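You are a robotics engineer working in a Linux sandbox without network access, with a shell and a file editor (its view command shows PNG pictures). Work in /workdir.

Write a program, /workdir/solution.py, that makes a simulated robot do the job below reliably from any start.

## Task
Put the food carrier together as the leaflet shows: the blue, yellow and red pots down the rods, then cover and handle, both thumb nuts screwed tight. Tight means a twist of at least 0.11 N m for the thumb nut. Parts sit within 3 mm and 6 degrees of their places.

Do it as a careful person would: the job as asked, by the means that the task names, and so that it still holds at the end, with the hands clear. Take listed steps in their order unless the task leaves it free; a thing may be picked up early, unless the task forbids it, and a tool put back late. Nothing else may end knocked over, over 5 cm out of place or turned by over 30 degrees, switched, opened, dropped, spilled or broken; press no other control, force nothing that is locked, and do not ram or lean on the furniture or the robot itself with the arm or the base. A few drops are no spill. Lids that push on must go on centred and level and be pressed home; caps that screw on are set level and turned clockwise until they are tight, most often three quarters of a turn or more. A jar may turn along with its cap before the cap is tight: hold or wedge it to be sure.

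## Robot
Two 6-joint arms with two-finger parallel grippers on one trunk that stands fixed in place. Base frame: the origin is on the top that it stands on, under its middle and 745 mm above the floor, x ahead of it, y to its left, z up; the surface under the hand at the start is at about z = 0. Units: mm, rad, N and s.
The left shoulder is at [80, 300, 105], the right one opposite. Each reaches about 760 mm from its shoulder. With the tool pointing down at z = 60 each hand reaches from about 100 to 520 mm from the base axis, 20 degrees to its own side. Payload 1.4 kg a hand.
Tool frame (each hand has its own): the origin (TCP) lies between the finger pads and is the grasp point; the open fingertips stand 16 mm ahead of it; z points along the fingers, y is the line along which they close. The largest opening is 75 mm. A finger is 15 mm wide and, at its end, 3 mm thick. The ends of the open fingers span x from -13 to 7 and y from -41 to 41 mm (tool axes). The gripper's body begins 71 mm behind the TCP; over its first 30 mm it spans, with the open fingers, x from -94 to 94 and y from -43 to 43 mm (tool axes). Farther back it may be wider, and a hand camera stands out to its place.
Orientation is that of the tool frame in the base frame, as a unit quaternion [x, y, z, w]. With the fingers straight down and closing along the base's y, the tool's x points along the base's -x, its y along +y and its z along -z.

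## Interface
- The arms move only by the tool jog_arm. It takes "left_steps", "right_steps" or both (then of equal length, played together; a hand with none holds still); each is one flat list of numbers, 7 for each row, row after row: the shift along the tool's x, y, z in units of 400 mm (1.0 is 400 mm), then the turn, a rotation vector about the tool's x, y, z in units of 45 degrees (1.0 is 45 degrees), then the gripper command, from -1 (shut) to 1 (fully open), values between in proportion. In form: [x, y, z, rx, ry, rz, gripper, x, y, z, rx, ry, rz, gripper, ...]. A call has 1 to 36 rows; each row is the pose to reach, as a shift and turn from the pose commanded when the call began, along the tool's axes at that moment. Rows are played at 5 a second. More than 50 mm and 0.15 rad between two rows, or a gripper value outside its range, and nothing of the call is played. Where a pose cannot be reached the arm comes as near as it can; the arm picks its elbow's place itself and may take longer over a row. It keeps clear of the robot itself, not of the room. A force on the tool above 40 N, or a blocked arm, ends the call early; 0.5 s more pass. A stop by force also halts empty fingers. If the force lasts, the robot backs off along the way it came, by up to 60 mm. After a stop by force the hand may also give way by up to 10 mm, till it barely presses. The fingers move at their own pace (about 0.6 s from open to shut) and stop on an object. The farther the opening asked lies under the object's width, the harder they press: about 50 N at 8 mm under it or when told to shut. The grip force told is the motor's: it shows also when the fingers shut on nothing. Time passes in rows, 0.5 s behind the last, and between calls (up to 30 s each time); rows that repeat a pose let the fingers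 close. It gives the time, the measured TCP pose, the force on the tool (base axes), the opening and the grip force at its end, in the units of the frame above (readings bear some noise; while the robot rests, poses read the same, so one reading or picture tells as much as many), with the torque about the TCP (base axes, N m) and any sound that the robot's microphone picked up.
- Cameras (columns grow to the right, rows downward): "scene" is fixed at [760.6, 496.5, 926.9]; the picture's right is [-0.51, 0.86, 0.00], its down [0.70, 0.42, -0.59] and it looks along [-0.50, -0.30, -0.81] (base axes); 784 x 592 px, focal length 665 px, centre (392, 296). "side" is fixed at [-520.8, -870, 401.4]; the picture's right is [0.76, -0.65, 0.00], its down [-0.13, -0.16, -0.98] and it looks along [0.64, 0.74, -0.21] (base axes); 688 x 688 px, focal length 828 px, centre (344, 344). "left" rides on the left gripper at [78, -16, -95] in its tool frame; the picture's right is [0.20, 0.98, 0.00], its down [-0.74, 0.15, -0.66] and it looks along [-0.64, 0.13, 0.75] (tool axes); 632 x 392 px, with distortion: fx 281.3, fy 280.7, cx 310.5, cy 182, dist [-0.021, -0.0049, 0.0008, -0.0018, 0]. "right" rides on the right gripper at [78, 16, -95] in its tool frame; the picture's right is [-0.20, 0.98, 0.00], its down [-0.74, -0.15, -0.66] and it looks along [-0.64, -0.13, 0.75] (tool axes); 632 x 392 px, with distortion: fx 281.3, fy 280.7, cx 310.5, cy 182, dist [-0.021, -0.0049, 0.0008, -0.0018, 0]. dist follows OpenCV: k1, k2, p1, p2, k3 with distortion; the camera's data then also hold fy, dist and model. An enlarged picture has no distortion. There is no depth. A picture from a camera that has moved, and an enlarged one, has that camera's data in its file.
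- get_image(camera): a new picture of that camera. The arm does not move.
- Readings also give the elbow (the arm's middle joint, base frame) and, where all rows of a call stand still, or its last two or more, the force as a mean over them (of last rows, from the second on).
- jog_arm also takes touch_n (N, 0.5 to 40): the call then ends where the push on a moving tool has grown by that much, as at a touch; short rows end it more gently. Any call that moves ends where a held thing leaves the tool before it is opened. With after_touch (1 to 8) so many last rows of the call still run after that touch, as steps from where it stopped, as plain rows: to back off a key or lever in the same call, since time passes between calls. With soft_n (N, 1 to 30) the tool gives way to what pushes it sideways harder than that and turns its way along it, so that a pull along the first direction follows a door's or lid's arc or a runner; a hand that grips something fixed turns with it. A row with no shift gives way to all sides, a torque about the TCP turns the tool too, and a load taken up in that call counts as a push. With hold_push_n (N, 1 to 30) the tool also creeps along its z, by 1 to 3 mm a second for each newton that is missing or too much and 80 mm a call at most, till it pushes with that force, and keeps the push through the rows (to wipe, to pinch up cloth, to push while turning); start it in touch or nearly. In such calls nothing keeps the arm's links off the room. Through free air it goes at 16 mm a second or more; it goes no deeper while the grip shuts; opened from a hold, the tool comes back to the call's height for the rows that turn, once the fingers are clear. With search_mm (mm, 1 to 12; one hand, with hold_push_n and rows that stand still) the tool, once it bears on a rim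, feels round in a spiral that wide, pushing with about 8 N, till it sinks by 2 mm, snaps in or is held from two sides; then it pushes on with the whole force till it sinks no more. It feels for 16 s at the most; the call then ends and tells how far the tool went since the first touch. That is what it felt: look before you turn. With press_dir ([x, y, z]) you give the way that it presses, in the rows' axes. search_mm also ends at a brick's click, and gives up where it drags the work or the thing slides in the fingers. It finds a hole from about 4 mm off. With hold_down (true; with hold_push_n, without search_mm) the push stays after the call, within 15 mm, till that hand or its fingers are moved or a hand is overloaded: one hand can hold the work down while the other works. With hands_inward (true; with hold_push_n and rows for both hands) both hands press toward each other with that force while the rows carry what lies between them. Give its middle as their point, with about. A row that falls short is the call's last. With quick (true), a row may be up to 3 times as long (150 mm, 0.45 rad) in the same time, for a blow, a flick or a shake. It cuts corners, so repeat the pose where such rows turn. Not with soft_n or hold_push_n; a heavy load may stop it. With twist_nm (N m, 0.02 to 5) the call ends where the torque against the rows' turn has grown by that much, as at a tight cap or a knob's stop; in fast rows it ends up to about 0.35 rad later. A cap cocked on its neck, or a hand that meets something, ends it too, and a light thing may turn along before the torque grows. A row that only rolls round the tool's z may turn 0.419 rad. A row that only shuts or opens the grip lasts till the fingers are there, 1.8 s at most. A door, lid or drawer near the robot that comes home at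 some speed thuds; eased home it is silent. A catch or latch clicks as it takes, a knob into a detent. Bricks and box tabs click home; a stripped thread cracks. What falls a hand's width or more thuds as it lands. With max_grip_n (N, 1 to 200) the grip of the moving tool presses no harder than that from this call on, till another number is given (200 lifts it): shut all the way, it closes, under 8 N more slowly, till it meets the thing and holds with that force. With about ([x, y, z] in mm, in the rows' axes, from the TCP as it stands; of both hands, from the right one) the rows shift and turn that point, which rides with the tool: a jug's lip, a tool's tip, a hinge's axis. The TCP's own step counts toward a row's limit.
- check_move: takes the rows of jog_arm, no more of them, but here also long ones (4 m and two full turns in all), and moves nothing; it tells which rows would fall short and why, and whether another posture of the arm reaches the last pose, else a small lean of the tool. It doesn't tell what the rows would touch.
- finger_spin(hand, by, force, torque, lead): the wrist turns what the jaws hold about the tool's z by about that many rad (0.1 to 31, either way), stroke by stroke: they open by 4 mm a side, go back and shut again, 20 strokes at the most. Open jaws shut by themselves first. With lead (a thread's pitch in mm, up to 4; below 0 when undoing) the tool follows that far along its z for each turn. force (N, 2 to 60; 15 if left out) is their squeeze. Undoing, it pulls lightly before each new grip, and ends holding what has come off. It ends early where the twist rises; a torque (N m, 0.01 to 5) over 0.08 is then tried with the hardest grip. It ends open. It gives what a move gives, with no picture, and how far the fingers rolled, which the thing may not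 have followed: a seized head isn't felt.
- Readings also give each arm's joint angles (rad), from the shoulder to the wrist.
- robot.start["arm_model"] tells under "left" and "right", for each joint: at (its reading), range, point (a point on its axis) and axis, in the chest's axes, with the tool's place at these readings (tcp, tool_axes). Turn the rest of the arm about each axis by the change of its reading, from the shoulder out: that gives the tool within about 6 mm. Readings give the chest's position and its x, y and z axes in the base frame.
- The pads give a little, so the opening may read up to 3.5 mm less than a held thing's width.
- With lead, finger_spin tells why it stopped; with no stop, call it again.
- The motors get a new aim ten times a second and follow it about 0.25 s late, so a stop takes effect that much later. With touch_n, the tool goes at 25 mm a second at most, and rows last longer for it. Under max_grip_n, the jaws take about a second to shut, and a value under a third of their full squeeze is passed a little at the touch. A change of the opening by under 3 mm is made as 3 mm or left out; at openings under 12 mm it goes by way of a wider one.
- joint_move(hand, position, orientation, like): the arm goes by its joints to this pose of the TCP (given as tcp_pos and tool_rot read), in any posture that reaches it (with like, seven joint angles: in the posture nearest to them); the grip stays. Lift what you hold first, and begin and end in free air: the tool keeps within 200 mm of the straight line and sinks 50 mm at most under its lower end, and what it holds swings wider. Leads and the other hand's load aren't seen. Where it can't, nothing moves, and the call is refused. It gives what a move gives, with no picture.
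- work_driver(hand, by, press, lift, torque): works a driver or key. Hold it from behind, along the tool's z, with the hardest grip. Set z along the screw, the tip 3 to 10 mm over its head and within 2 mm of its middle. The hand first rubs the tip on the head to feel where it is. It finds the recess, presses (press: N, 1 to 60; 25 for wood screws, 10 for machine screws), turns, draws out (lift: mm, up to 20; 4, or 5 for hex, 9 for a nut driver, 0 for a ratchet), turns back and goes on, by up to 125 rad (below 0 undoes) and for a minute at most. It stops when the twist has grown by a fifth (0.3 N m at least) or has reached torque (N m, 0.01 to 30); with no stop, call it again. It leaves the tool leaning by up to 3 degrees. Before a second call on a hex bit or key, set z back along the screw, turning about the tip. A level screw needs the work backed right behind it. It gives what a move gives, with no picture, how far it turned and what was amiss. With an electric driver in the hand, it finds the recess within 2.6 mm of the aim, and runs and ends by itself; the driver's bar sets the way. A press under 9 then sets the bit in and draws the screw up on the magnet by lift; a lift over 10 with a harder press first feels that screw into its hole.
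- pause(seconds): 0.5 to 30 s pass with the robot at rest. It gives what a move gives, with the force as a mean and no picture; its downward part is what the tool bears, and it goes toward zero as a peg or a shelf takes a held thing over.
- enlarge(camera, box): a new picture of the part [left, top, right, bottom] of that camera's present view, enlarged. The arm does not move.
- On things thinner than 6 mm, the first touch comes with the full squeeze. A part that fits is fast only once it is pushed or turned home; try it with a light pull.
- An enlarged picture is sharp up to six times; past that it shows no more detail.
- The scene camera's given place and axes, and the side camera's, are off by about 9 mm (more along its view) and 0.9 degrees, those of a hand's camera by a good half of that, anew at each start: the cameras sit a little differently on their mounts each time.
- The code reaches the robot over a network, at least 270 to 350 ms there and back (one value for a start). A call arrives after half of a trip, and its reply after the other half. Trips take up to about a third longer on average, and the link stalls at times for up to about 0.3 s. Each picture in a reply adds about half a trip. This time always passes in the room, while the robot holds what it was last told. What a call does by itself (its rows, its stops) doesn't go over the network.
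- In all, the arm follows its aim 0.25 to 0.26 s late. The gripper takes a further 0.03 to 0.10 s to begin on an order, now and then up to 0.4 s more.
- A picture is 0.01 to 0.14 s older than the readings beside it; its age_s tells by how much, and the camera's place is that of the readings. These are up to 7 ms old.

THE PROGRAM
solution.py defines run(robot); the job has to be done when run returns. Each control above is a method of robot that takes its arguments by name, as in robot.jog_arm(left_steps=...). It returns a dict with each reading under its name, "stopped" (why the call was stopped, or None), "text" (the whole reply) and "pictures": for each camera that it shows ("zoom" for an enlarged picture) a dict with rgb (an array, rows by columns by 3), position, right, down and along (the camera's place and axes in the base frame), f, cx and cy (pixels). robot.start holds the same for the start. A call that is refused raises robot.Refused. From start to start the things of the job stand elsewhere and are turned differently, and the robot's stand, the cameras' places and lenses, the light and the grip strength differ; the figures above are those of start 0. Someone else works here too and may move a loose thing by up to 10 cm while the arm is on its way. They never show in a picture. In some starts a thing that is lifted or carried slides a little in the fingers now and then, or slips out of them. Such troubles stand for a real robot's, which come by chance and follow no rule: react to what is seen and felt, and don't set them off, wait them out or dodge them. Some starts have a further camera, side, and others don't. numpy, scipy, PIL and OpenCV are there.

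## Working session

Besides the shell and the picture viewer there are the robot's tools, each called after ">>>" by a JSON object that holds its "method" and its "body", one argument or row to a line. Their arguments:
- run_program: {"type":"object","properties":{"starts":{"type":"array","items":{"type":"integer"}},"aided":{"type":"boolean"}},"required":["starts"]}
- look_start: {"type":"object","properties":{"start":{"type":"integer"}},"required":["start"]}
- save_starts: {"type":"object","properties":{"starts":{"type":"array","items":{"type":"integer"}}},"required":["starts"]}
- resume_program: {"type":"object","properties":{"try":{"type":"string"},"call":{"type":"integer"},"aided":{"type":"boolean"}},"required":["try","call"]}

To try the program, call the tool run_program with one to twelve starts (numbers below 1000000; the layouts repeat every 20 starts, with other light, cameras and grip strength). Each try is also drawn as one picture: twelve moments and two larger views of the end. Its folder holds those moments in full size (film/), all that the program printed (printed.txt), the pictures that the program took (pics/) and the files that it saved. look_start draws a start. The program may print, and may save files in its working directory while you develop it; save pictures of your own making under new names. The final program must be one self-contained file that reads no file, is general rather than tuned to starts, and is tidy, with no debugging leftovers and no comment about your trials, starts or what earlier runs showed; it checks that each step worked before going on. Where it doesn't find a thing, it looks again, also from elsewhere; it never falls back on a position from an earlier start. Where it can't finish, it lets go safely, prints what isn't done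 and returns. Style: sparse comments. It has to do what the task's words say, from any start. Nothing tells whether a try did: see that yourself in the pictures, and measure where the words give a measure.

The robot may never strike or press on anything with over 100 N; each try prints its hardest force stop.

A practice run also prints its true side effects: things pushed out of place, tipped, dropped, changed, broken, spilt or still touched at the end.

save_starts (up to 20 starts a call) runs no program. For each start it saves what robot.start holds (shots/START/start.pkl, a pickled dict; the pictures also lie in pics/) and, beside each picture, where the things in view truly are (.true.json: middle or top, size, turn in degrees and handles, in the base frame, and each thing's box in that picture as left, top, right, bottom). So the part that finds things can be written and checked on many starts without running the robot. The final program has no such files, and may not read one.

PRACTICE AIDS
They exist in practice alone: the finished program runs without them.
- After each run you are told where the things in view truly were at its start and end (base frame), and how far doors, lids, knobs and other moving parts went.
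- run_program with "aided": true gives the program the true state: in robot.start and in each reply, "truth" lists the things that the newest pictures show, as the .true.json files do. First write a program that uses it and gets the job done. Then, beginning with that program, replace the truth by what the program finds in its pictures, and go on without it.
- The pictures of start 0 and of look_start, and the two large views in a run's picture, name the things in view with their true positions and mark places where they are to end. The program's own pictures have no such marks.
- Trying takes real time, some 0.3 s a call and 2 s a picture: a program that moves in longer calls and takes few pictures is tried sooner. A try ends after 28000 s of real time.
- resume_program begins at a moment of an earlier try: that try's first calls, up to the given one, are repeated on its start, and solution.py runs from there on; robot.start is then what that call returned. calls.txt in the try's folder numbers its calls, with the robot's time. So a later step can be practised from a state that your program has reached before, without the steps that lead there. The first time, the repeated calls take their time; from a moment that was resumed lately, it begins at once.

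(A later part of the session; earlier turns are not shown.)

```bash
cd /workdir && cat src/e_cell.py src/f_find.py
```

```text
# ---------------------------------------------------- seeing and travelling

DOWN = np.diag([-1.0, 1.0, -1.0])
TRUNK = np.array([[0, 0, 900, 60.0], [60, 300, 170, 60], [60, -300, 170, 60]])
PARKED = np.array([[0.25, -0.5, 1.75, 1.2, 0, 0], [0.25, -0.5, 2.2, 0.7, 0, 0], [-0.2, -0.5, 1.75, 1.2, 0, 0]])

# How far things may move unseen.
NUDGED = spread(8, 0, 0, 0.08)
TOUCHED = spread(0.6, 0, 0, 0.008)
SLID = spread(3, 3, 0.06, 0.06)
SPUN = spread(1.2, 1.2, 0.01, 0.1)
SEATED = spread(0.5, 0.4, 0.003, 0.007)


def tool_axes(heading, pitch, lean=0.0):
    """Fingers down, then pitched toward a heading and leant about it."""
    return rz(heading) @ rx(lean) @ ry(-pitch) @ DOWN


def around(points, margin):
    return np.vstack([points + margin * d for d in np.vstack([np.eye(3), -np.eye(3)])])


def slid_to(T, eye, z):
    """A pose moved along the line of sight to a height."""
    ray = T[:3, 3] - eye
    return shifted(T, ray * (z - T[2, 3]) / ray[2])


def rim_distance(tray, points):
    """How far points lie outside the crest of a tray's rim."""
    return (np.abs((points[..., :2] - tray[:2, 3]) @ tray[:2, :2]) - TRAY_HALF + 4).max(-1)


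def post_distance(balls, posts):
    out = np.hypot(*(balls[:, None, :2] - posts[:, :2]).T).T - posts[:, 3]
    above = balls[:, 2:3] - posts[:, 2]
    distance = np.where((out > 0) & (above > 0), np.hypot(out, above), np.maximum(out, above))
    return (distance - balls[:, 3:]).min()


class Cell:
    """The robot, the parts and what is believed about them."""

    def __init__(self, robot):
        self.robot, self.belief = robot, Belief()
        self.random = np.random.default_rng(0)
        self.arms = {hand: Arm(robot, self.belief, hand) for hand in SIDE}
        self.lens = Lens(robot.start["pictures"]["scene"])
        slop = both(self.lens.T) @ spread(5, 9, 0.01, 0.01) @ both(self.lens.T).T
        self.scene = Node(self.belief, None, self.lens.T, slop)
        self.frame = Part(self.belief, "frame", FRAME, 0.0, 0.0)
        self.pots = [Part(self.belief, "pot", POT, 2.5, 6.0) for _ in range(3)]
        self.cover = Part(self.belief, "cover", COVER, 1.5, 123.6)
        self.handle = Part(self.belief, "handle", HANDLE, 1.0, 137.4)
        self.nuts = [Part(self.belief, which + " thumb nut", NUT, 0.4, 146.7, end)
                     for which, end in (("first", 1), ("second", -1))]
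        self.parts = [self.frame, *self.pots, self.cover, self.handle, *self.nuts]
        self.stack = [self.frame]
        self.far_edge = math.inf
        self.trays_seen = []

    @property
    def trays(self):
        """The trays' poses. They are kept as the scene camera saw them, so they improve along with its own."""
        seen = [slid_to(self.scene.T @ T, self.scene.T[:3, 3], 0.0) for T in self.trays_seen]
        return [pose(T[:3, 3], rz(yaw_of(T))) for T in seen]

    def floor_at(self, point):
        return TRAY_FLOOR * any(rim_distance(tray, point) < 0 for tray in self.trays)

    def other(self, arm):
        return self.arms[OTHER[arm.hand]]

    def by_nearness(self, y):
        return sorted(self.arms.values(), key=lambda arm: abs(arm.seat[1, 3] - y))

    def eye(self, arm):
        """The camera node and lens of an arm, or of the scene camera for None."""
        camera, lens = (arm.camera, arm.lens) if arm else (self.scene, self.lens)
        lens.T = camera.T
        return camera, lens

    def picture(self, arm, points=None):
        """A view, enlarged around the points if any are given; None if they are out of sight."""
        lens = self.eye(arm)[1]
        low, high = np.zeros(2), lens.size.astype(float)
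        if points is not None:
            uv, depth = lens.project(points)
            uv = np.clip(uv[depth > 20], 0, lens.size)
            if not len(uv) or np.ptp(uv, axis=0).min() < 4:
                return None
            half = lens.size * np.clip(((np.ptp(uv, axis=0) + 12) / lens.size).max(), 1 / 6, 1) / 2
            middle = np.clip((uv.min(0) + uv.max(0)) / 2, half, lens.size - half)
            low, high = middle - half, middle + half
        box = [int(round(x)) for x in (*low, *high)]
        pic = self.robot.enlarge(camera=arm.hand if arm else "scene", box=box)["pictures"]["zoom"]
        if arm:
            arm.follow(inverse(arm.hand, camera_pose(pic) @ inv(arm.mount)))
        return View(pic)

    def screens(self, but=(), arms=None):
        """The solids of the arms and of all parts but some."""
        blocks = [b for p in self.parts if p.known and p not in but for b in p.shape.blocks(p.T)]
        return blocks + [b for a in (self.arms.values() if arms is None else arms) for b in a.blocks(a.q, a.opening)]

    def aim(self, view, arm, but):
        camera = self.eye(arm)[0]
        view.T, view.blocks = camera.T, self.screens(but)
        view.blocks = [(T, planes) for T, planes in view.blocks
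                       if (planes[:, :3] @ at(inv(T), view.T[:3, 3]) + planes[:, 3]).max() > 0]
        return camera

    def sight(self, view, arm, part, slop=None):
        """Fits a part in a view and takes that in; slop is how far it may have moved. Returns a good trace or None."""
        if view is None:
            return None
        camera = self.aim(view, arm, [part])
        T, _, cov = self.belief.relate(part, camera)
        trace = lock(view, part.shape, T, cov)
        if trace.share < 0.25 and not (part is self.frame and trace.weight.sum() > 15):
            return None
        if slop is not None and trace.share > 0.4 and (trace.quality() < 0.68 or trace.surprise > 4):
            moved = lock(view, part.shape, T, cov + slop)
            if moved.quality() > max(0.66, trace.quality() + (0.04 if trace.surprise < 4 else -0.01)):
                (self.frame if part.parent is self.frame else part).loosen(slop)
                for mover in {arm} ^ {part.parent}:
                    if isinstance(mover, Arm):
                        mover.loosen()
                trace = moved
        if trace.quality() < GOOD or trace.surprise > 6:
            return None
        self.belief.update(part, camera, trace)
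        return trace

    def sight_carrier(self, view, arm):
        """Fits the upper parts of the carrier and its frame; the first that shows may have been nudged."""
        seen = False
        for part in dict.fromkeys([*self.stack[:-3:-1], self.frame]):
            may_move = not seen and (part is not self.frame or len(self.stack) == 1)
            seen |= bool(self.sight(view, arm, part, NUDGED if may_move else None))
        return seen

    def outline(self, parts, margin):
        return around(np.vstack([at(p.T, p.shape.rows[::3, :3]) for p in parts]), margin)

    def look(self, arm, parts, slop=None, margin=8.0):
        """Takes one picture of some parts and returns those that were seen in it."""
        doubt = max(math.sqrt(np.trace(self.belief.relate(p, self.eye(arm)[0])[2][:3, :3])) for p in parts)
        view = self.picture(arm, self.outline(parts, margin + 1.5 * doubt))
        return [p for p in parts if self.sight(view, arm, p, slop)]

    def look_at_fingers(self, arm):
        """Finds where the hand's camera sits, from the fingertips in its picture."""
        shape = fingertip_shape(arm.opening)
        view = self.picture(arm, at(arm.T, brick((-15, 15), (-58, 58), (-26, 34))))
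        view.T = arm.camera.T
        T, _, cov = self.belief.relate(arm, arm.camera)
        trace = lock(view, shape, T, cov)
        if trace.quality() > 0.68 and trace.surprise < 5:
            self.belief.update(arm, arm.camera, trace)
            return True
        return False

    def posts(self, but=()):
        rows = [TRUNK]
        for part in self.parts:
            if part.known and part not in but and not isinstance(part.parent, Arm):
                if tilt_of(part.T) < 0.3:
                    rows.append(placed(part.T, part.shape.posts))
                else:
                    rows.append(placed(part.T, part.shape.balls) + np.outer(part.shape.balls[:, 3], [0, 0, 1, 0]))
        return np.vstack(rows)

    def gauge(self, arm, opening, load=None, but=(), beside=None):
        """A function of posture: the room (mm) around an arm and its load, given as (shape, pose in the tool).
        beside lists the postures of the other arm that count."""
        posts, trays, other = self.posts(but), self.trays, self.other(arm)
        neighbours = [b for q in ([other.q] if beside is None else beside) for b in other.balls(q, other.opening)]
        if other.load and beside is None:
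            neighbours.append(placed(other.load.T, other.load.shape.balls))
        neighbours = np.vstack(neighbours + [[[0, 0, 1e4, 10]]])
        neighbours = neighbours[(neighbours[:, 3] > 9) | (np.arange(len(neighbours)) % 8 == 0)]
        unseen = max([p.shape.posts[:, 2].max() for p in self.parts if not p.known], default=0)
        strays = np.array([(x + r + 17, y) for x, y, _, r in self.posts() if x + r + 17 > self.far_edge]).reshape(-1, 2)

        def room(q):
            hand, limbs = arm.balls(q, opening)
            if load:
                hand = np.vstack([hand, placed(arm.tool(q) @ load[1], load[0].balls)])
            every = np.vstack([hand, limbs])
            x, z, r = every[:, 0], every[:, 2], every[:, 3]
            apart = (cdist(every[:, :3], neighbours[:, :3]) - r[:, None] - neighbours[:, 3]).min()
            folded = (cdist(hand[:, :3], limbs[:7, :3]) - hand[:, 3:] - limbs[:7, 3]).min()
            ground = z + 2 * (r < 15)
            ground[:len(hand)] -= unseen
            for out in (rim_distance(tray, every) for tray in trays):
                ground = np.minimum(ground - TRAY_FLOOR * (out < 0), np.hypot(out, z - TRAY_RIM + 6) - 7)
            bays = strays[:, 0] - 2 * np.maximum(np.abs(every[:, 1:2] - strays[:, 1]) - 60, 0)
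            wall = bays.max(1, initial=self.far_edge) + 0.45 * z
            return min(post_distance(hand, posts), post_distance(limbs, posts[len(TRUNK):]) if len(posts) > 3 else 99,
                       (ground - r).min(), (wall - x - r).min(), apart - 45, folded - 10)
        return room

    def travel(self, arm, goal, grip=None):
        """Takes an arm and its load to a posture along a free path."""
        if slack(goal) < 0:
            raise Trouble(f"the {arm.hand} arm cannot reach")
        load = (arm.load.shape, arm.load.local) if arm.load else None
        room, start = self.gauge(arm, grip or arm.opening, load), arm.q
        at_start, at_goal = room(start), room(goal)

        def free(corners, wanted):
            rows = np.array(arm.pace(corners, 12.0))
            need = np.minimum(wanted, np.minimum(at_start - 1 + 100 * np.abs(rows - start).max(1),
                                                 at_goal - 1 + 100 * np.abs(rows - goal).max(1)))
            return all(room(rows[k]) > need[k] for k in self.random.permutation(len(rows)))

        def detour(share, size):
            lift = size * abs(self.random.normal()) * np.array([0, -1, 0, 0.5, 0, 0])
            q = start + share * (goal - start) + lift + 0.4 * size * self.random.normal(size=6)
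            return np.clip(q, JOINT_LOW + 0.06, np.minimum(JOINT_HIGH - 0.06, [9, 9, 2.25, 9, 9, 9]))

        ways = [[start, detour(self.random.uniform(0, 0.4), s), detour(self.random.uniform(0.6, 1), s), goal]
                for s in np.linspace(0.05, 0.7, 400)]
        ways.sort(key=lambda way: (np.abs(np.diff(way, axis=0)) @ [3, 3, 3, 1.5, 1.5, 1]).sum())
        for wanted in (30.0, 15.0):
            for way in [[start, goal]] + ways:
                if free(way, wanted):
                    return arm.play(arm.pace(way, 28.0), grip=grip)
        raise Trouble(f"no free path for the {arm.hand} arm")

    def park(self, arm, spot=None):
        """Draws an arm back to where it hides little of a spot, by default the carrier's, from the scene camera."""
        spot = self.frame.T[:2, 3] if spot is None else spot
        points = at(pose([*spot, 0]), brick(*[(-90, -30, 30, 90)] * 2, (0, 60, 120)))
        rests = PARKED * [SIDE[arm.hand], 1, 1, 1, 1, 1]
        rest = rests[np.argmin([hidden(points, self.scene.T[:3, 3], arm.blocks(q, FULL_OPENING)).mean() + 0.1 * k
                                for k, q in enumerate(rests)])]
        if np.abs(arm.q - rest).max() > 0.1:
            self.travel(arm, rest)

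    def vantage(self, arm, points, distance, elevation, blocks, beside=None, worth=None):
        """A posture from which the arm's camera has a clear view of the points, or None."""
        target = np.mean(points, 0)
        room = self.gauge(arm, arm.opening, beside=beside)
        ahead = math.atan2(*(target - arm.seat[:3, 3])[1::-1])
        best, found = (-math.inf, None), 0
        for _ in range(2500):
            heading, steep = ahead + self.random.uniform(-1.4, 1.4), max(0.3, elevation + 0.25 * self.random.normal())
            far = distance * self.random.uniform(0.9, 1.4)
            R = rz(heading) @ ry(steep + math.pi / 2) @ rz(math.pi / 2 + self.random.uniform(-0.5, 0.5))
            C = pose(target - far * R[:, 2], R @ rx(-self.random.uniform(0.15, 0.3)))
            q = arm.solve(C @ inv(arm.camera.local))
            if slack(q) < 0.12 or q[2] > 2.25 or room(q) < 30:
                continue
            arm.lens.T = C
            seen = arm.lens.shows(points, 15) & ~hidden(points, C[:3, 3], blocks + arm.blocks(q, arm.opening)[:4])
            if seen.mean() < 0.35:
                continue
            score = (4 * seen.mean() - abs(steep - elevation) - far / distance - 0.15 * np.abs(q - arm.q).sum()
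                     + (worth(C) if worth else 0))
            best, found = max(best, (score, q), key=lambda b: b[0]), found + 1
            if found >= 80:
                break
        return best[1]


# ----------------------------------------------------------- finding things

TABLE = np.array([360.0, 0.0]), (240, 750)


def tint_of(trace):
    """A measure of the hue of a pot's wall: highest for blue, lowest for red."""
    eye = at(inv(trace.T), trace.view.T[:3, 3])
    wall = np.array(drum(0, 60.3, 16, 25, 72))
    r, g, b = colour(trace, wall[wall[:, :2] @ unit(eye[:2]) > 48])
    return (g - b) / (r - b) if b < 0.62 * r else 1 + b / r


def plausible(trace):
    """Whether a fit is fair and the colours inside it agree with its shape."""
    if trace.quality() < 0.52 or trace.share < 0.45 or not trace.whole():
        return False
    if trace.shape is COVER:
        return colour(trace, drum(0, 12.2, 19, 24)).sum() < 0.6 * colour(trace, drum(0, 35, 9.5, 9.5)).sum()
    if trace.shape is NUT:
        faces = colour(trace, drum(0, 10, 4.5, 16.3, 16)), colour(trace, drum(0, 13.2, 9, 12, 24))
        blue = [b / r for r, _, b in faces if r > 1]
        return bool(blue) and max(blue) < 0.82 and min(blue) < 0.38
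    return True


def rest_of(shape, T):
    """Which of its rests a shape is nearest to."""
    return int(np.argmin([abs(tilt_of(T) - tilt_of(rest)) for rest, _ in shape.rests]))


def lying(part, T, doubt=60.0):
    """Starts a part's estimate afresh: at rest on a top, within doubt of T."""
    rise, tilt = (4.0, 0.07 if part.end else 0.12) if part.fallen else (1.0 if part.seat else 0.3, 0.002)
    part.restart(None, T, spread(doubt, rise, tilt, 0 if part.shape is NUT and abs(T[2, 2]) > 0.7 else 0.55))


def matches(cell, view, camera, part, middle, extent, count, *guesses):
    """The plausible fits of a missing part in a view, in any rest that it may have, best first."""
    traces, before = [], part.local
    floor = cell.floor_at(middle) if part.fallen else part.floor
    for rest, yaws in part.shape.rests[:None if part.fallen else 1]:
        guesses += tuple(candidates(view, part.shape, rest, yaws, np.r_[middle, floor], extent, count))
    for T in guesses:
        lying(part, T)
        cov = cell.belief.relate(part, camera)[2]
        traces.append(respun(fit(view, part.shape, T, T, cov, 8.0 if part.fallen and not part.end else 4.0), T, cov))
        traces[-1].start = T
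    lying(part, before)
    # An upturned nut shows nearly all the edges of an upright one, but not the other way round.
    return sorted(filter(plausible, traces), key=lambda trace: -trace.quality() - 0.07 * (trace.T[2, 2] < -0.7))


def discover(cell, arm, missing, middle, extent):
    """Searches one camera's picture of a region for missing parts; returns spots that need a closer look."""
    corners = np.array(brick(*[(c - e - 60, c, c + e + 60) for c, e in zip(middle, extent)], (0, 60)))
    view = cell.picture(arm, corners if max(extent) < 300 else None)
    if view is None:
        return []
    for part in cell.parts:
        if arm and part.known and part.shape is POT and not part.parent and norm(part.T[:2, 3] - middle) < 200:
            cell.sight(view, arm, part)
    camera, leads = cell.aim(view, arm, ()), []
    finds = [trace for probe in {p.shape: p for p in missing if not p.known}.values()
             for trace in matches(cell, view, camera, probe, middle, extent, 8)]
    for find in sorted(finds, key=lambda trace: -trace.quality()):
        wanted = [p for p in missing if not p.known and p.shape is find.shape]
        T = slid_to(camera.T @ inv(view.T) @ find.T, camera.T[:3, 3], find.start[2, 3])
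        inside = placed(T, find.shape.posts) * [1, 1, 0, 0]
        if not wanted or post_distance(inside[:1] if wanted[0].fallen else inside, cell.posts()) < 0:
            continue
        close = cell.picture(arm, around(at(T, find.shape.rows[::3, :3]), 14))
        if close is None:
            continue
        cell.aim(close, arm, ())
        centre = at(T, find.shape.rows[:, :3].mean(0))[:2]
        level = pose(T[:3, 3], rz(drift(T, find.start)[5]) @ find.start[:3, :3])
        for trace in matches(cell, close, camera, wanted[0], centre, (35, 35), 2, level)[:1]:
            if trace.quality() < 0.66 or trace.surprise > 7:
                leads.append(centre)
                continue
            tint = tint_of(trace) if trace.shape is POT else 0.0
            part = min(wanted, key=lambda p: abs(p.tint - tint))
            lying(part, trace.start)
            cell.belief.update(part, camera, trace)
            part.known, part.tint = True, part.tint or tint
    return leads[:2]


def go_and_see(cell, middle, extent):
    """Takes the nearer free hand to where its camera overlooks a region; returns that arm or None."""
    points = at(pose([*middle, 20]), 0.7 * np.array(brick(*[(-e, 0, e) for e in extent], (0, 20))))
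    for arm in cell.by_nearness(middle[1]):
        q = None if arm.load else cell.vantage(arm, points, 170 + extent[0], 1.0, cell.screens((), []), beside=[])
        if q is not None:
            cell.park(cell.other(arm))
            cell.travel(arm, q)
            cell.look_at_fingers(arm)
            return arm
    return None


def survey(cell, wanted):
    """Looks for missing parts, first near their last places, with the scene camera and then with the hands."""
    near, leads = wanted[0].T[:2, 3], []
    for spot, region in [(near, (near, (150, 150)))] * (len(wanted) == 1) + [((360, y), TABLE) for y in (-250, 100)]:
        for arm in cell.arms.values():
            cell.park(arm, spot)
        leads += [p for p in discover(cell, None, wanted, *region) if all(norm(p - q) > 30 for q in leads)]
        if all(p.known for p in wanted):
            return
    patches = [near] + sorted((np.array([x, y]) for x in (400, 220) for y in range(-480, 641, 160)), key=lambda p: norm(p - near))
    while leads or patches:
        middle, extent = (leads.pop(0), (60, 60)) if leads else (patches.pop(0), (130, 130))
        arm = go_and_see(cell, middle, extent)
        if arm:
            leads += discover(cell, arm, wanted, middle, extent) * (extent[0] > 60)
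        if all(p.known for p in wanted):
            return
    raise Trouble("cannot find the " + ", ".join(p.name for p in wanted if not p.known))


def find_trays(cell):
    """Takes for trays the best outlines that have parts on them and none across their rims."""
    view = cell.picture(None)
    cell.aim(view, None, ())
    loose = [p for p in cell.parts if p is not cell.frame]
    cov = spread(30, 6, 0.015, 0.1)
    traces = [fit(view, TRAY, T, T, cov, 8.0) for T in candidates(view, TRAY, *TRAY.rests[0], np.r_[TABLE[0], 0], TABLE[1], 24)]
    for trace in sorted(traces, key=lambda t: -t.quality()):
        T = slid_to(trace.T, view.T[:3, 3], 0.0)
        out = [rim_distance(T, placed(p.T, p.shape.posts)) for p in loose]
        held = [p for p, d in zip(loose, out) if d.max() < 12]
        if trace.quality() > 0.5 and held and all(d.max() < 12 or d.min() > 60 for d in out):
            cell.trays_seen.append(inv(view.T) @ T)
            loose = [p for p in loose if p not in held]


def take_stock(cell):
    """Finds everything, tells the pots apart and notes how far the table is free."""
    for arm in cell.arms.values():
        arm.play(arm.pace([arm.q, arm.q + [0, -0.25, 0, 0.1, 0, 0]], 20.0))
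    cell.far_edge = max(arm.T[0, 3] for arm in cell.arms.values()) + 80
    survey(cell, cell.parts)
    cell.far_edge = max(p.T[0, 3] + p.shape.posts[0, 3] for p in cell.parts) + 30
    cell.pots.sort(key=lambda pot: -pot.tint)
    for k, (pot, name) in enumerate(zip(cell.pots, ("blue pot", "yellow pot", "red pot"))):
        pot.name, pot.seat = name, 6.0 + 40 * k
    for arm in cell.arms.values():
        cell.park(arm)
    find_trays(cell)


def look_from_near(cell, arm, part):
    """Takes an arm to where its camera has a part in view; False if there is no such place."""
    cell.park(cell.other(arm))
    points = at(part.T, part.shape.rows[::6, :3])
    points = points[points[:, 2] >= np.percentile(points[:, 2], 20)]
    q = cell.vantage(arm, points, 330 if part.shape is FRAME else 230, 0.9, cell.screens([part], [cell.other(arm)]))
    if q is not None:
        cell.travel(arm, q)
        cell.look_at_fingers(arm)
    return q is not None


def inspect(cell, arm, part):
    """Looks at a loose part from close by, searching for it anew if it has gone."""
    for _ in range(3):
        if not part.known:
            survey(cell, [part])
        if not look_from_near(cell, arm, part):
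            break
        if not part.fallen and cell.look(arm, [part], NUDGED):
            return
        part.known, before = False, part.T
        discover(cell, arm, [part], before[:2, 3], (120, 120))
        if part.known and gap(part.T, before)[0] < 40:
            cell.look(None, [part])
            return
        part.fallen |= not part.known and part is not cell.frame
    raise Trouble(f"cannot get a close look at the {part.name}")


def find_carrier(cell):
    """Finds the frame again together with what sits on it."""
    for arm in cell.arms.values():
        cell.park(arm)
    frame, before = cell.frame, cell.frame.T
    riders = [p for p in cell.parts if p.known and frame in (p, p.parent)]
    frame.shape = joined(cell.stack)
    for part in riders:
        part.known = False
    try:
        survey(cell, [frame])
    finally:
        frame.shape = FRAME
        if not frame.known:
            frame.restart(None, before, NUDGED + spread(0, 0.3, 0.002, 0))
        for part in riders:
            part.known = True
    frame.local = frame.local @ pose(R=rz(math.pi * round(wrap(yaw_of(before) - yaw_of(frame.T)) / math.pi)))
    frame.loosen(TOUCHED)
```

```bash
cd /workdir && cat src/g_hold.py src/h_mount.py
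```

```text
# ------------------------------------------------------- taking and placing

# For each kind of part: finger opening to take it, width when held, height of the mouths of its holes.
OPENING = {POT: 26.0, COVER: 46.0, HANDLE: 36.0, NUT: 42.0}
WIDTH = {POT: 4.3, COVER: 22.8, HANDLE: 16.6, NUT: 24.3}
MOUTH = {POT: 27.3, COVER: 6.1, HANDLE: 0.0, NUT: 0.0}
HOVER = ROD_TOP + 18
RODS = -1


def holding(point, R, depth, aside=0.0):
    """The tool pose with axes R whose pads meet at a point that lies depth ahead of the TCP."""
    return pose(np.array(point) - R @ [aside, 0, depth], R)


def nut_grasp(heading, pitch):
    return holding([0, 0, 11], tool_axes(heading, pitch), 16 - (9 - 8 * math.sin(pitch)) / math.cos(pitch))


def grasps(shape, rest):
    """Tool poses in the frame of a part that lies in one of its rests, each with how much it is liked."""
    if shape is POT:
        return [(holding(rz(spot) @ [59, 0, 31], tool_axes(spot + turn_by, pitch), 8),
                 -0.25 * abs(math.cos(spot)) - 0.3 * abs(pitch - 0.4))
                for spot in degrees(50, 131, 10) for turn_by in (math.pi / 2, -math.pi / 2) for pitch in degrees(10, 46, 5)]
    if shape is COVER:
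        return [(holding([0, 0, 23], tool_axes(heading, pitch), 7), -0.3 * pitch)
                for heading in degrees(0, 180, 10) for pitch in degrees(10, 41, 5)]
    if shape is HANDLE and rest == 0:
        return [(holding([0, 0, 45.2], tool_axes(0, pitch, lean), 3), -0.3 * math.hypot(pitch - 0.2, lean))
                for pitch in degrees(-10, 41, 5) for lean in degrees(-40, 41, 5)]
    if shape is HANDLE:
        return [(holding([0, 0, 45.2], tool_axes(0, pitch, lean), 11), -0.3 * abs(pitch - 0.2))
                for pitch in degrees(0, 31, 5) for lean in np.r_[degrees(65, 91, 5), -degrees(65, 91, 5)]]
    if rest == 0:
        return [(nut_grasp(0, pitch), -0.2 * pitch) for pitch in degrees(15, 46, 5)]
    if rest == 1:
        by_faces = [(holding([0, 0, 8], rx(k * math.pi / 2) @ ry(math.pi / 2 - 0.45), 11), -0.1) for k in (1, -1)]
        return by_faces + [(holding([0, 0, 10.5], tool_axes(0, pitch), 11), -0.05 * abs(pitch - 0.8))
                           for pitch in degrees(-135, 136, 5)]
    return [(holding([0, 0, 10.5], tool_axes(0, math.pi + pitch), 12.5, 0.8 + 5 * math.sin(pitch)), 0.0)
            for pitch in degrees(-35, 46, 5)]


def spins(shape):
    """The turns about its axis that leave a shape the same."""
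    return degrees(0, 360, 15 if shape is NUT else 180)


def backed(T, distance):
    return T @ pose([0, 0, -distance])


def on_rods(cell, part, z, spin):
    return cell.frame.T @ pose([part.end * PITCH, 0, z], rz(spin))


def rating(arm, poses, room):
    """How comfortably an arm passes through some tool poses."""
    postures = []
    for T in poses:
        postures.append(arm.solve(T))
        if slack(postures[-1]) < 0.07 or postures[-1][2] > 2.35:
            return -math.inf
    clear, stretch = min(map(room, postures)), 1.1 - min(q[2] for q in postures)
    return min(*map(slack, postures), 0.3) + 0.04 * min(clear - 10, 0) - 0.2 * max(stretch, 0) if clear > 1 else -math.inf


class Planner:
    """Grasps and ways for one part. A goal is RODS, or the number of a rest in which to put it on a free spot."""

    def __init__(self, cell, part):
        self.cell, self.part = cell, part
        self.rooms, self.rated = {}, {}

    def room(self, arm, opening):
        if (arm, opening) not in self.rooms:
            self.rooms[arm, opening] = self.cell.gauge(arm, opening, but=[self.part], beside=[])
        return self.rooms[arm, opening]

    def spots(self, rest):
        """Level poses at a few free spots for the part in a rest, as near as may be to where both hands reach."""
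        cell, margin = self.cell, 55 if self.part.shape is NUT else 32
        posts, trays, balls = cell.posts([self.part]), cell.trays, placed(rest, self.part.shape.balls)

        def free(T):
            there = placed(T, balls)
            return (post_distance(there * [1, 1, 0, 1], posts) > margin
                    and all((np.abs(rim_distance(tray, there)) > there[:, 3] + 32).all() for tray in trays))

        grid = [np.array([x, y, 0.0]) for x in range(200, 421, 20) for y in range(-300, 501, 20)]
        spots = []
        for p in sorted(grid, key=lambda p: norm(p - [260, 0, 0])):
            if len(spots) < 4 and all(norm(p - spot[0][:3, 3]) > 80 for spot in spots):
                poses = list(filter(free, (pose(p + cell.floor_at(p) * UP, rz(yaw)) for yaw in degrees(0, 360, 15))))
                spots += [poses] * (len(poses) >= 8)
        return spots

    def all_ways(self, goal):
        """Each way as poses of the part from above to its place, with how much it is liked."""
        cell, part = self.cell, self.part
        if goal == RODS:
            return [([on_rods(cell, part, z, spin) for z in np.linspace(HOVER, part.seat, 4)], 0.0) for spin in spins(part.shape)]
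        rest, middle = part.shape.rests[goal][0], part.shape.balls[:, :3].mean(0)
        leans = (0, 0.2, -0.2) if part.shape is NUT and part.fallen else (0,)
        return [([shifted(T, z * UP) @ turned(rest, [0, lean, 0], at(rest, middle)) for z in (50, 0)], -0.5 * abs(lean) - 0.03 * k)
                for k, spot in enumerate(self.spots(rest)) for T in spot for lean in leans]

    def ways(self, arm, G, goal):
        """The ways to a goal that an arm can go with a grasp, with their ratings, best first."""
        key = arm, goal, G.tobytes()
        if key not in self.rated:
            room = self.room(arm, WIDTH[self.part.shape] + 11)
            if goal not in self.rated:
                self.rated[goal] = self.all_ways(goal)
            rated = [(liking + rating(arm, [T @ G for T in way], room), way) for way, liking in self.rated[goal]]
            self.rated[key] = sorted((option for option in rated if option[0] > -math.inf), key=lambda option: -option[0])
        return self.rated[key]

    def step(self, T, arms, goals):
        """The first goal that the part can be taken to from T, with the best arm, spin and grasp; None if there is none."""
        shape, rest = self.part.shape, rest_of(self.part.shape, T)
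        picks = []
        for arm, spin, (G, liking) in itertools.product(arms, spins(shape), grasps(shape, rest)):
            tool = T @ pose(R=rz(spin)) @ G
            if tool[2, 2] < -0.5 and (shape is not NUT or abs(tool[2, 1]) < 0.15 + 0.5 * (rest != 1)):
                score = liking + rating(arm, (shifted(tool, 60 * UP), backed(tool, 60), tool), self.room(arm, OPENING[shape]))
                if score > -math.inf:
                    picks.append((score, arm, spin, G))
        picks.sort(key=lambda pick: -pick[0])
        for goal in goals:
            best = (-math.inf, None)
            for score, arm, spin, G in picks:
                if score + 0.3 > best[0] and self.ways(arm, G, goal):
                    best = max(best, (score + self.ways(arm, G, goal)[0][0], (goal, arm, spin, G)), key=lambda option: option[0])
            if best[1]:
                return best[1]
        return None


def holds(arm, part):
    by_faces = part.shape is NUT and abs(arm.T[:3, 1] @ part.T[:3, 2]) > 0.7
    return abs(arm.opening - (15.0 if by_faces else WIDTH[part.shape])) < 2.8


def check_hold(cell, arm):
    """Measures how the part lies in the hand; False if it cannot be seen there."""
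    return any(cell.look(arm, [arm.load], slop, margin) for slop, margin in ((arm.slip(), 8), (6 * arm.slip(), 25)))


def take(cell, arm, part, spin, G):
    """Grasps and lifts a part."""
    part.local = planned = part.T @ pose(R=rz(spin))
    cell.travel(arm, arm.solve(backed(planned @ G, 60)), OPENING[part.shape])
    for distance in (25, 0, None):
        if not cell.look(arm, [part], NUDGED) and distance is not None or gap(part.T, planned)[0] > 15:
            raise Trouble("it is no longer where it was")
        if distance is not None:
            arm.glide(backed(part.T @ G, distance), 12.0)
    arm.settle(part.T @ G, 1.6)
    arm.set_grip(0.0)
    if not holds(arm, part):
        raise Trouble("the fingers did not close on it")
    part.attach(arm)
    arm.load = part
    sideways = both(arm.T) @ np.diag(np.square([0.5, 2, 0.5, 0.02, 0.02, 0.02])) @ both(arm.T).T
    part.loosen(sideways + (0 if part.shape is NUT else 0.3 * arm.slip()))
    arm.glide(shifted(arm.T, 30 * UP), 10.0)
    if not holds(arm, part) or not check_hold(cell, arm):
        raise Trouble("it did not come up with the hand")


def release(arm, parent, rise):
    part, arm.load = arm.load, None
    part.attach(parent)
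    part.loosen(SLID)
    arm.glide(shifted(arm.T, rise * UP), 15.0, grip=WIDTH[part.shape] + 11)


def set_down(cell, arm, goals):
    """Puts the held part on a free spot, if possible so that it can be taken further from there."""
    part = arm.load
    cell.park(cell.other(arm))
    planner, G = Planner(cell, part), inv(part.local)
    options = [(goal, way) for goal in goals for _, way in planner.ways(arm, G, goal)[:12]]
    if not options:
        raise Trouble(f"there is nowhere to put the {part.name}")

    def landing(goal, way):
        rest = part.shape.rests[goal][0]
        heading = way[1] @ inv(rest)
        return pose([*heading[:2, 3], cell.floor_at(heading[:3, 3])], rz(yaw_of(heading))) @ rest

    goal, way = next((o for o in options if planner.step(landing(*o), cell.arms.values(), range(RODS, o[0]))), options[0])
    cell.travel(arm, arm.solve(way[0] @ G))
    check_hold(cell, arm)
    arm.glide(shifted(way[1], 10 * UP) @ inv(part.local), 10.0)
    arm.glide(shifted(way[1], -2.5 * UP) @ inv(part.local), 3.0, free=False)
    release(arm, None, 50)
    part.floor = cell.floor_at(part.T[:3, 3])
    lying(part, landing(goal, way), 6.0)


def fetch(cell, part):
    """Picks a part up so that it can go on the rods; one that lies badly for that is first set down another way."""
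    for _ in range(5):
        if not part.known:
            survey(cell, [part])
        goals = range(RODS, len(part.shape.rests))
        step = Planner(cell, part).step(part.T, cell.arms.values(), goals)
        arm = step[1] if step else cell.by_nearness(part.T[1, 3])[0]
        inspect(cell, arm, part)
        step = Planner(cell, part).step(part.T, [arm], goals)
        if not step:
            continue
        take(cell, arm, part, *step[2:])
        if step[0] == RODS:
            return
        set_down(cell, arm, goals[1:])
    raise Trouble("there is no way to hold it")


# ------------------------------------------------------------- down the rods

def misfit(cell, part):
    """How far the worst of a part's holes is off its rod, and the heights of the holes over the rods' tips."""
    holes = [[x, 0, MOUTH[part.shape]] for x in ((0,) if part.end else (PITCH, -PITCH))]
    x, y, z = at(inv(cell.frame.T) @ part.T, holes).T
    return np.hypot(np.abs(x) - PITCH, y).max(), z - ROD_TOP


def post_watcher(cell, arm, part, postures):
    """Brings the other hand's camera to where it sees the rods' tips past the working arm; returns that arm or None."""
    watcher = cell.other(arm)
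    points = at(cell.frame.T, [p for k in ((part.end,) if part.end else (1, -1)) for p in
                               drum(k * PITCH, 5, ROD_TOP - 6, ROD_TOP + 1, 4) + drum(k * PITCH, 14, ROD_TOP + 9, ROD_TOP + 18, 6)])
    tool = arm.tool(postures[-1])
    blocks = cell.screens([part], []) + arm.blocks(postures[-1], arm.opening) + part.shape.blocks(tool @ part.local)
    ray = unit(points.mean(0) - (tool @ arm.camera.local)[:3, 3])
    q = cell.vantage(watcher, points, 240, 0.6, blocks, postures, lambda C: -abs(ray @ C[:3, 2]))
    if q is None:
        return None
    cell.travel(watcher, q)
    cell.look_at_fingers(watcher)
    return watcher


def watch(cell, eyes, part):
    """Measures a part and the carrier with several cameras; returns whether the part was seen."""
    rods = at(cell.frame.T, brick((-95, 95), (-25, 25), (ROD_TOP - 45, ROD_TOP + 10)))
    points = np.vstack([rods, cell.outline([part], 8), cell.outline(cell.stack[3:][-1:] or [part], 4)])
    part_seen = carrier_seen = False
    for eye in eyes:
        view = cell.picture(eye, points)
        slop = None if part.parent is cell.frame else eye.slip() if eye is part.parent else SPUN
        trace = cell.sight(view, eye, part, slop)
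        part_seen |= bool(trace and trace.whole())
        carrier_seen |= cell.sight_carrier(view, eye)
    if not carrier_seen:
        find_carrier(cell)
        raise Trouble("the carrier was not where it had been")
    return part_seen


def thread(cell, arm, part):
    """Lowers the held part down the rods onto its seat and lets go; returns the cameras that watched."""
    ways = Planner(cell, part).ways(arm, inv(part.local), RODS) if check_hold(cell, arm) else []
    if not ways:
        part.fallen = True
        set_down(cell, arm, range(len(part.shape.rests)))
        raise Trouble("it cannot go on as it is held")
    spin, level = yaw_of(inv(cell.frame.T) @ ways[0][1][0]), ROD_TOP - MOUTH[part.shape]

    def place(z, aside=(0, 0, 0)):
        return shifted(on_rods(cell, part, z, spin), aside) @ inv(part.local)

    def measure():
        if not watch(cell, eyes, part):
            raise Trouble("it is out of sight")
        return misfit(cell, part)

    cell.park(cell.other(arm))
    cell.travel(arm, arm.solve(place(HOVER)))
    watcher = post_watcher(cell, arm, part, [arm.solve(place(z)) for z in (part.seat, HOVER, level + 5)])
    eyes = [arm, None] + ([watcher] if watcher else [])
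    measure()
    for attempt in range(8):
        aside = rz(2.1 * attempt) @ [1.5 * (attempt > 1), 0, 0]
        for height in (14, 8, 4.5, 3.5, 3.5, 3.5, 3.5, 3.5):
            arm.glide(place(level + height, aside), 6.0)
            off, over = measure()
            if over.max() < 6 and (off < (0.55 if part.end else 0.8) or attempt > 1):
                break
        for depth in (5, 8):
            arm.glide(place(level - depth, aside), 3.0, free=False)
            cell.frame.loosen(TOUCHED)
            part.loosen(spread(0.3, 0.3, 0.005, 0.005))
            off, over = measure()
            if not -2.2 < over.max() < -1:
                break
        if off < (2 if part.end else 3) and over.max() < -2.2:
            break
    else:
        raise Trouble("it does not go over the rods")
    if level - part.seat > 20:
        arm.glide(place(part.seat + 8), 10.0, free=False)
    arm.glide(place(part.seat - 2), 3.0, free=False)
    cell.frame.loosen(4 * TOUCHED)
    release(arm, cell.frame, HOVER - part.seat)
    return eyes


def settled(cell, eyes, part):
    """Checks that a part that has left the hand sits in its place, and from then on takes it to be there."""
    spin = 0.0 if part.end else round(yaw_of(inv(cell.frame.T) @ part.T) / math.pi) * math.pi
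    seat = pose([part.end * PITCH, 0, part.seat], rz(spin))
    part.restart(cell.frame, seat, spread(1.0, 3, 0.04, 0 if part.end else 0.02))
    part.known = watch(cell, eyes, part)
    level = abs(part.local[2, 3] - part.seat) < 2.5 and tilt_of(part.local) < 0.05 + 4 * part.blur
    if part.known and level and misfit(cell, part)[0] < 4:
        part.restart(cell.frame, seat, spread(0.15, 0.4, 0.003, 0) if part.end else SEATED)
        return True
    part.attach(None)
    part.known, part.fallen = False, True
    return False


def withdraw(arm, opening):
    """Opens the fingers and draws them away as far as the arm can go."""
    arm.set_grip(opening)
    for clear in (backed(arm.T, 40), backed(arm.T, 28), shifted(arm.T, 40 * UP), shifted(arm.T, 15 * UP)):
        with contextlib.suppress(Trouble):
            return arm.glide(clear, 12.0)


def recover(cell):
    """After a mishap: notes what has left the hands, and draws the hands away."""
    reply = cell.robot.pause(seconds=1.0)
    for arm in cell.arms.values():
        arm.hear(reply)
        if arm.load and not holds(arm, arm.load):
            part, arm.load = arm.load, None
            part.attach(None)
            part.known, part.fallen = False, True
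        if arm.load and misfit(cell, arm.load)[0] < 20:
            with contextlib.suppress(Trouble):
                arm.glide(shifted(arm.T, max(HOVER - arm.load.T[2, 3], 0) * UP), 10.0, free=False)
        if not arm.load and (arm.grip == 0 or cell.gauge(arm, arm.opening)(arm.q) < 25):
            withdraw(arm, arm.grip or min(arm.opening + 11, FULL_OPENING))


def mount(cell, part):
    """Puts a part on the rods, starting over after each mishap."""
    for _ in range(9):
        try:
            if not isinstance(part.parent, Arm) and part.T[2, 3] > part.seat - 10 and misfit(cell, part)[0] < 8:
                part.known, arm = True, cell.by_nearness(part.T[1, 3])[0]
                if settled(cell, [None, arm] if look_from_near(cell, arm, part) else [None], part):
                    return
            if not isinstance(part.parent, Arm):
                fetch(cell, part)
            if settled(cell, thread(cell, part.parent, part), part):
                return
            raise Trouble("it has not come to rest in its place")
        except Trouble as trouble:
            print(f"{part.name}: {trouble}")
            recover(cell)
    raise Trouble(f"the {part.name} is not in its place")
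```

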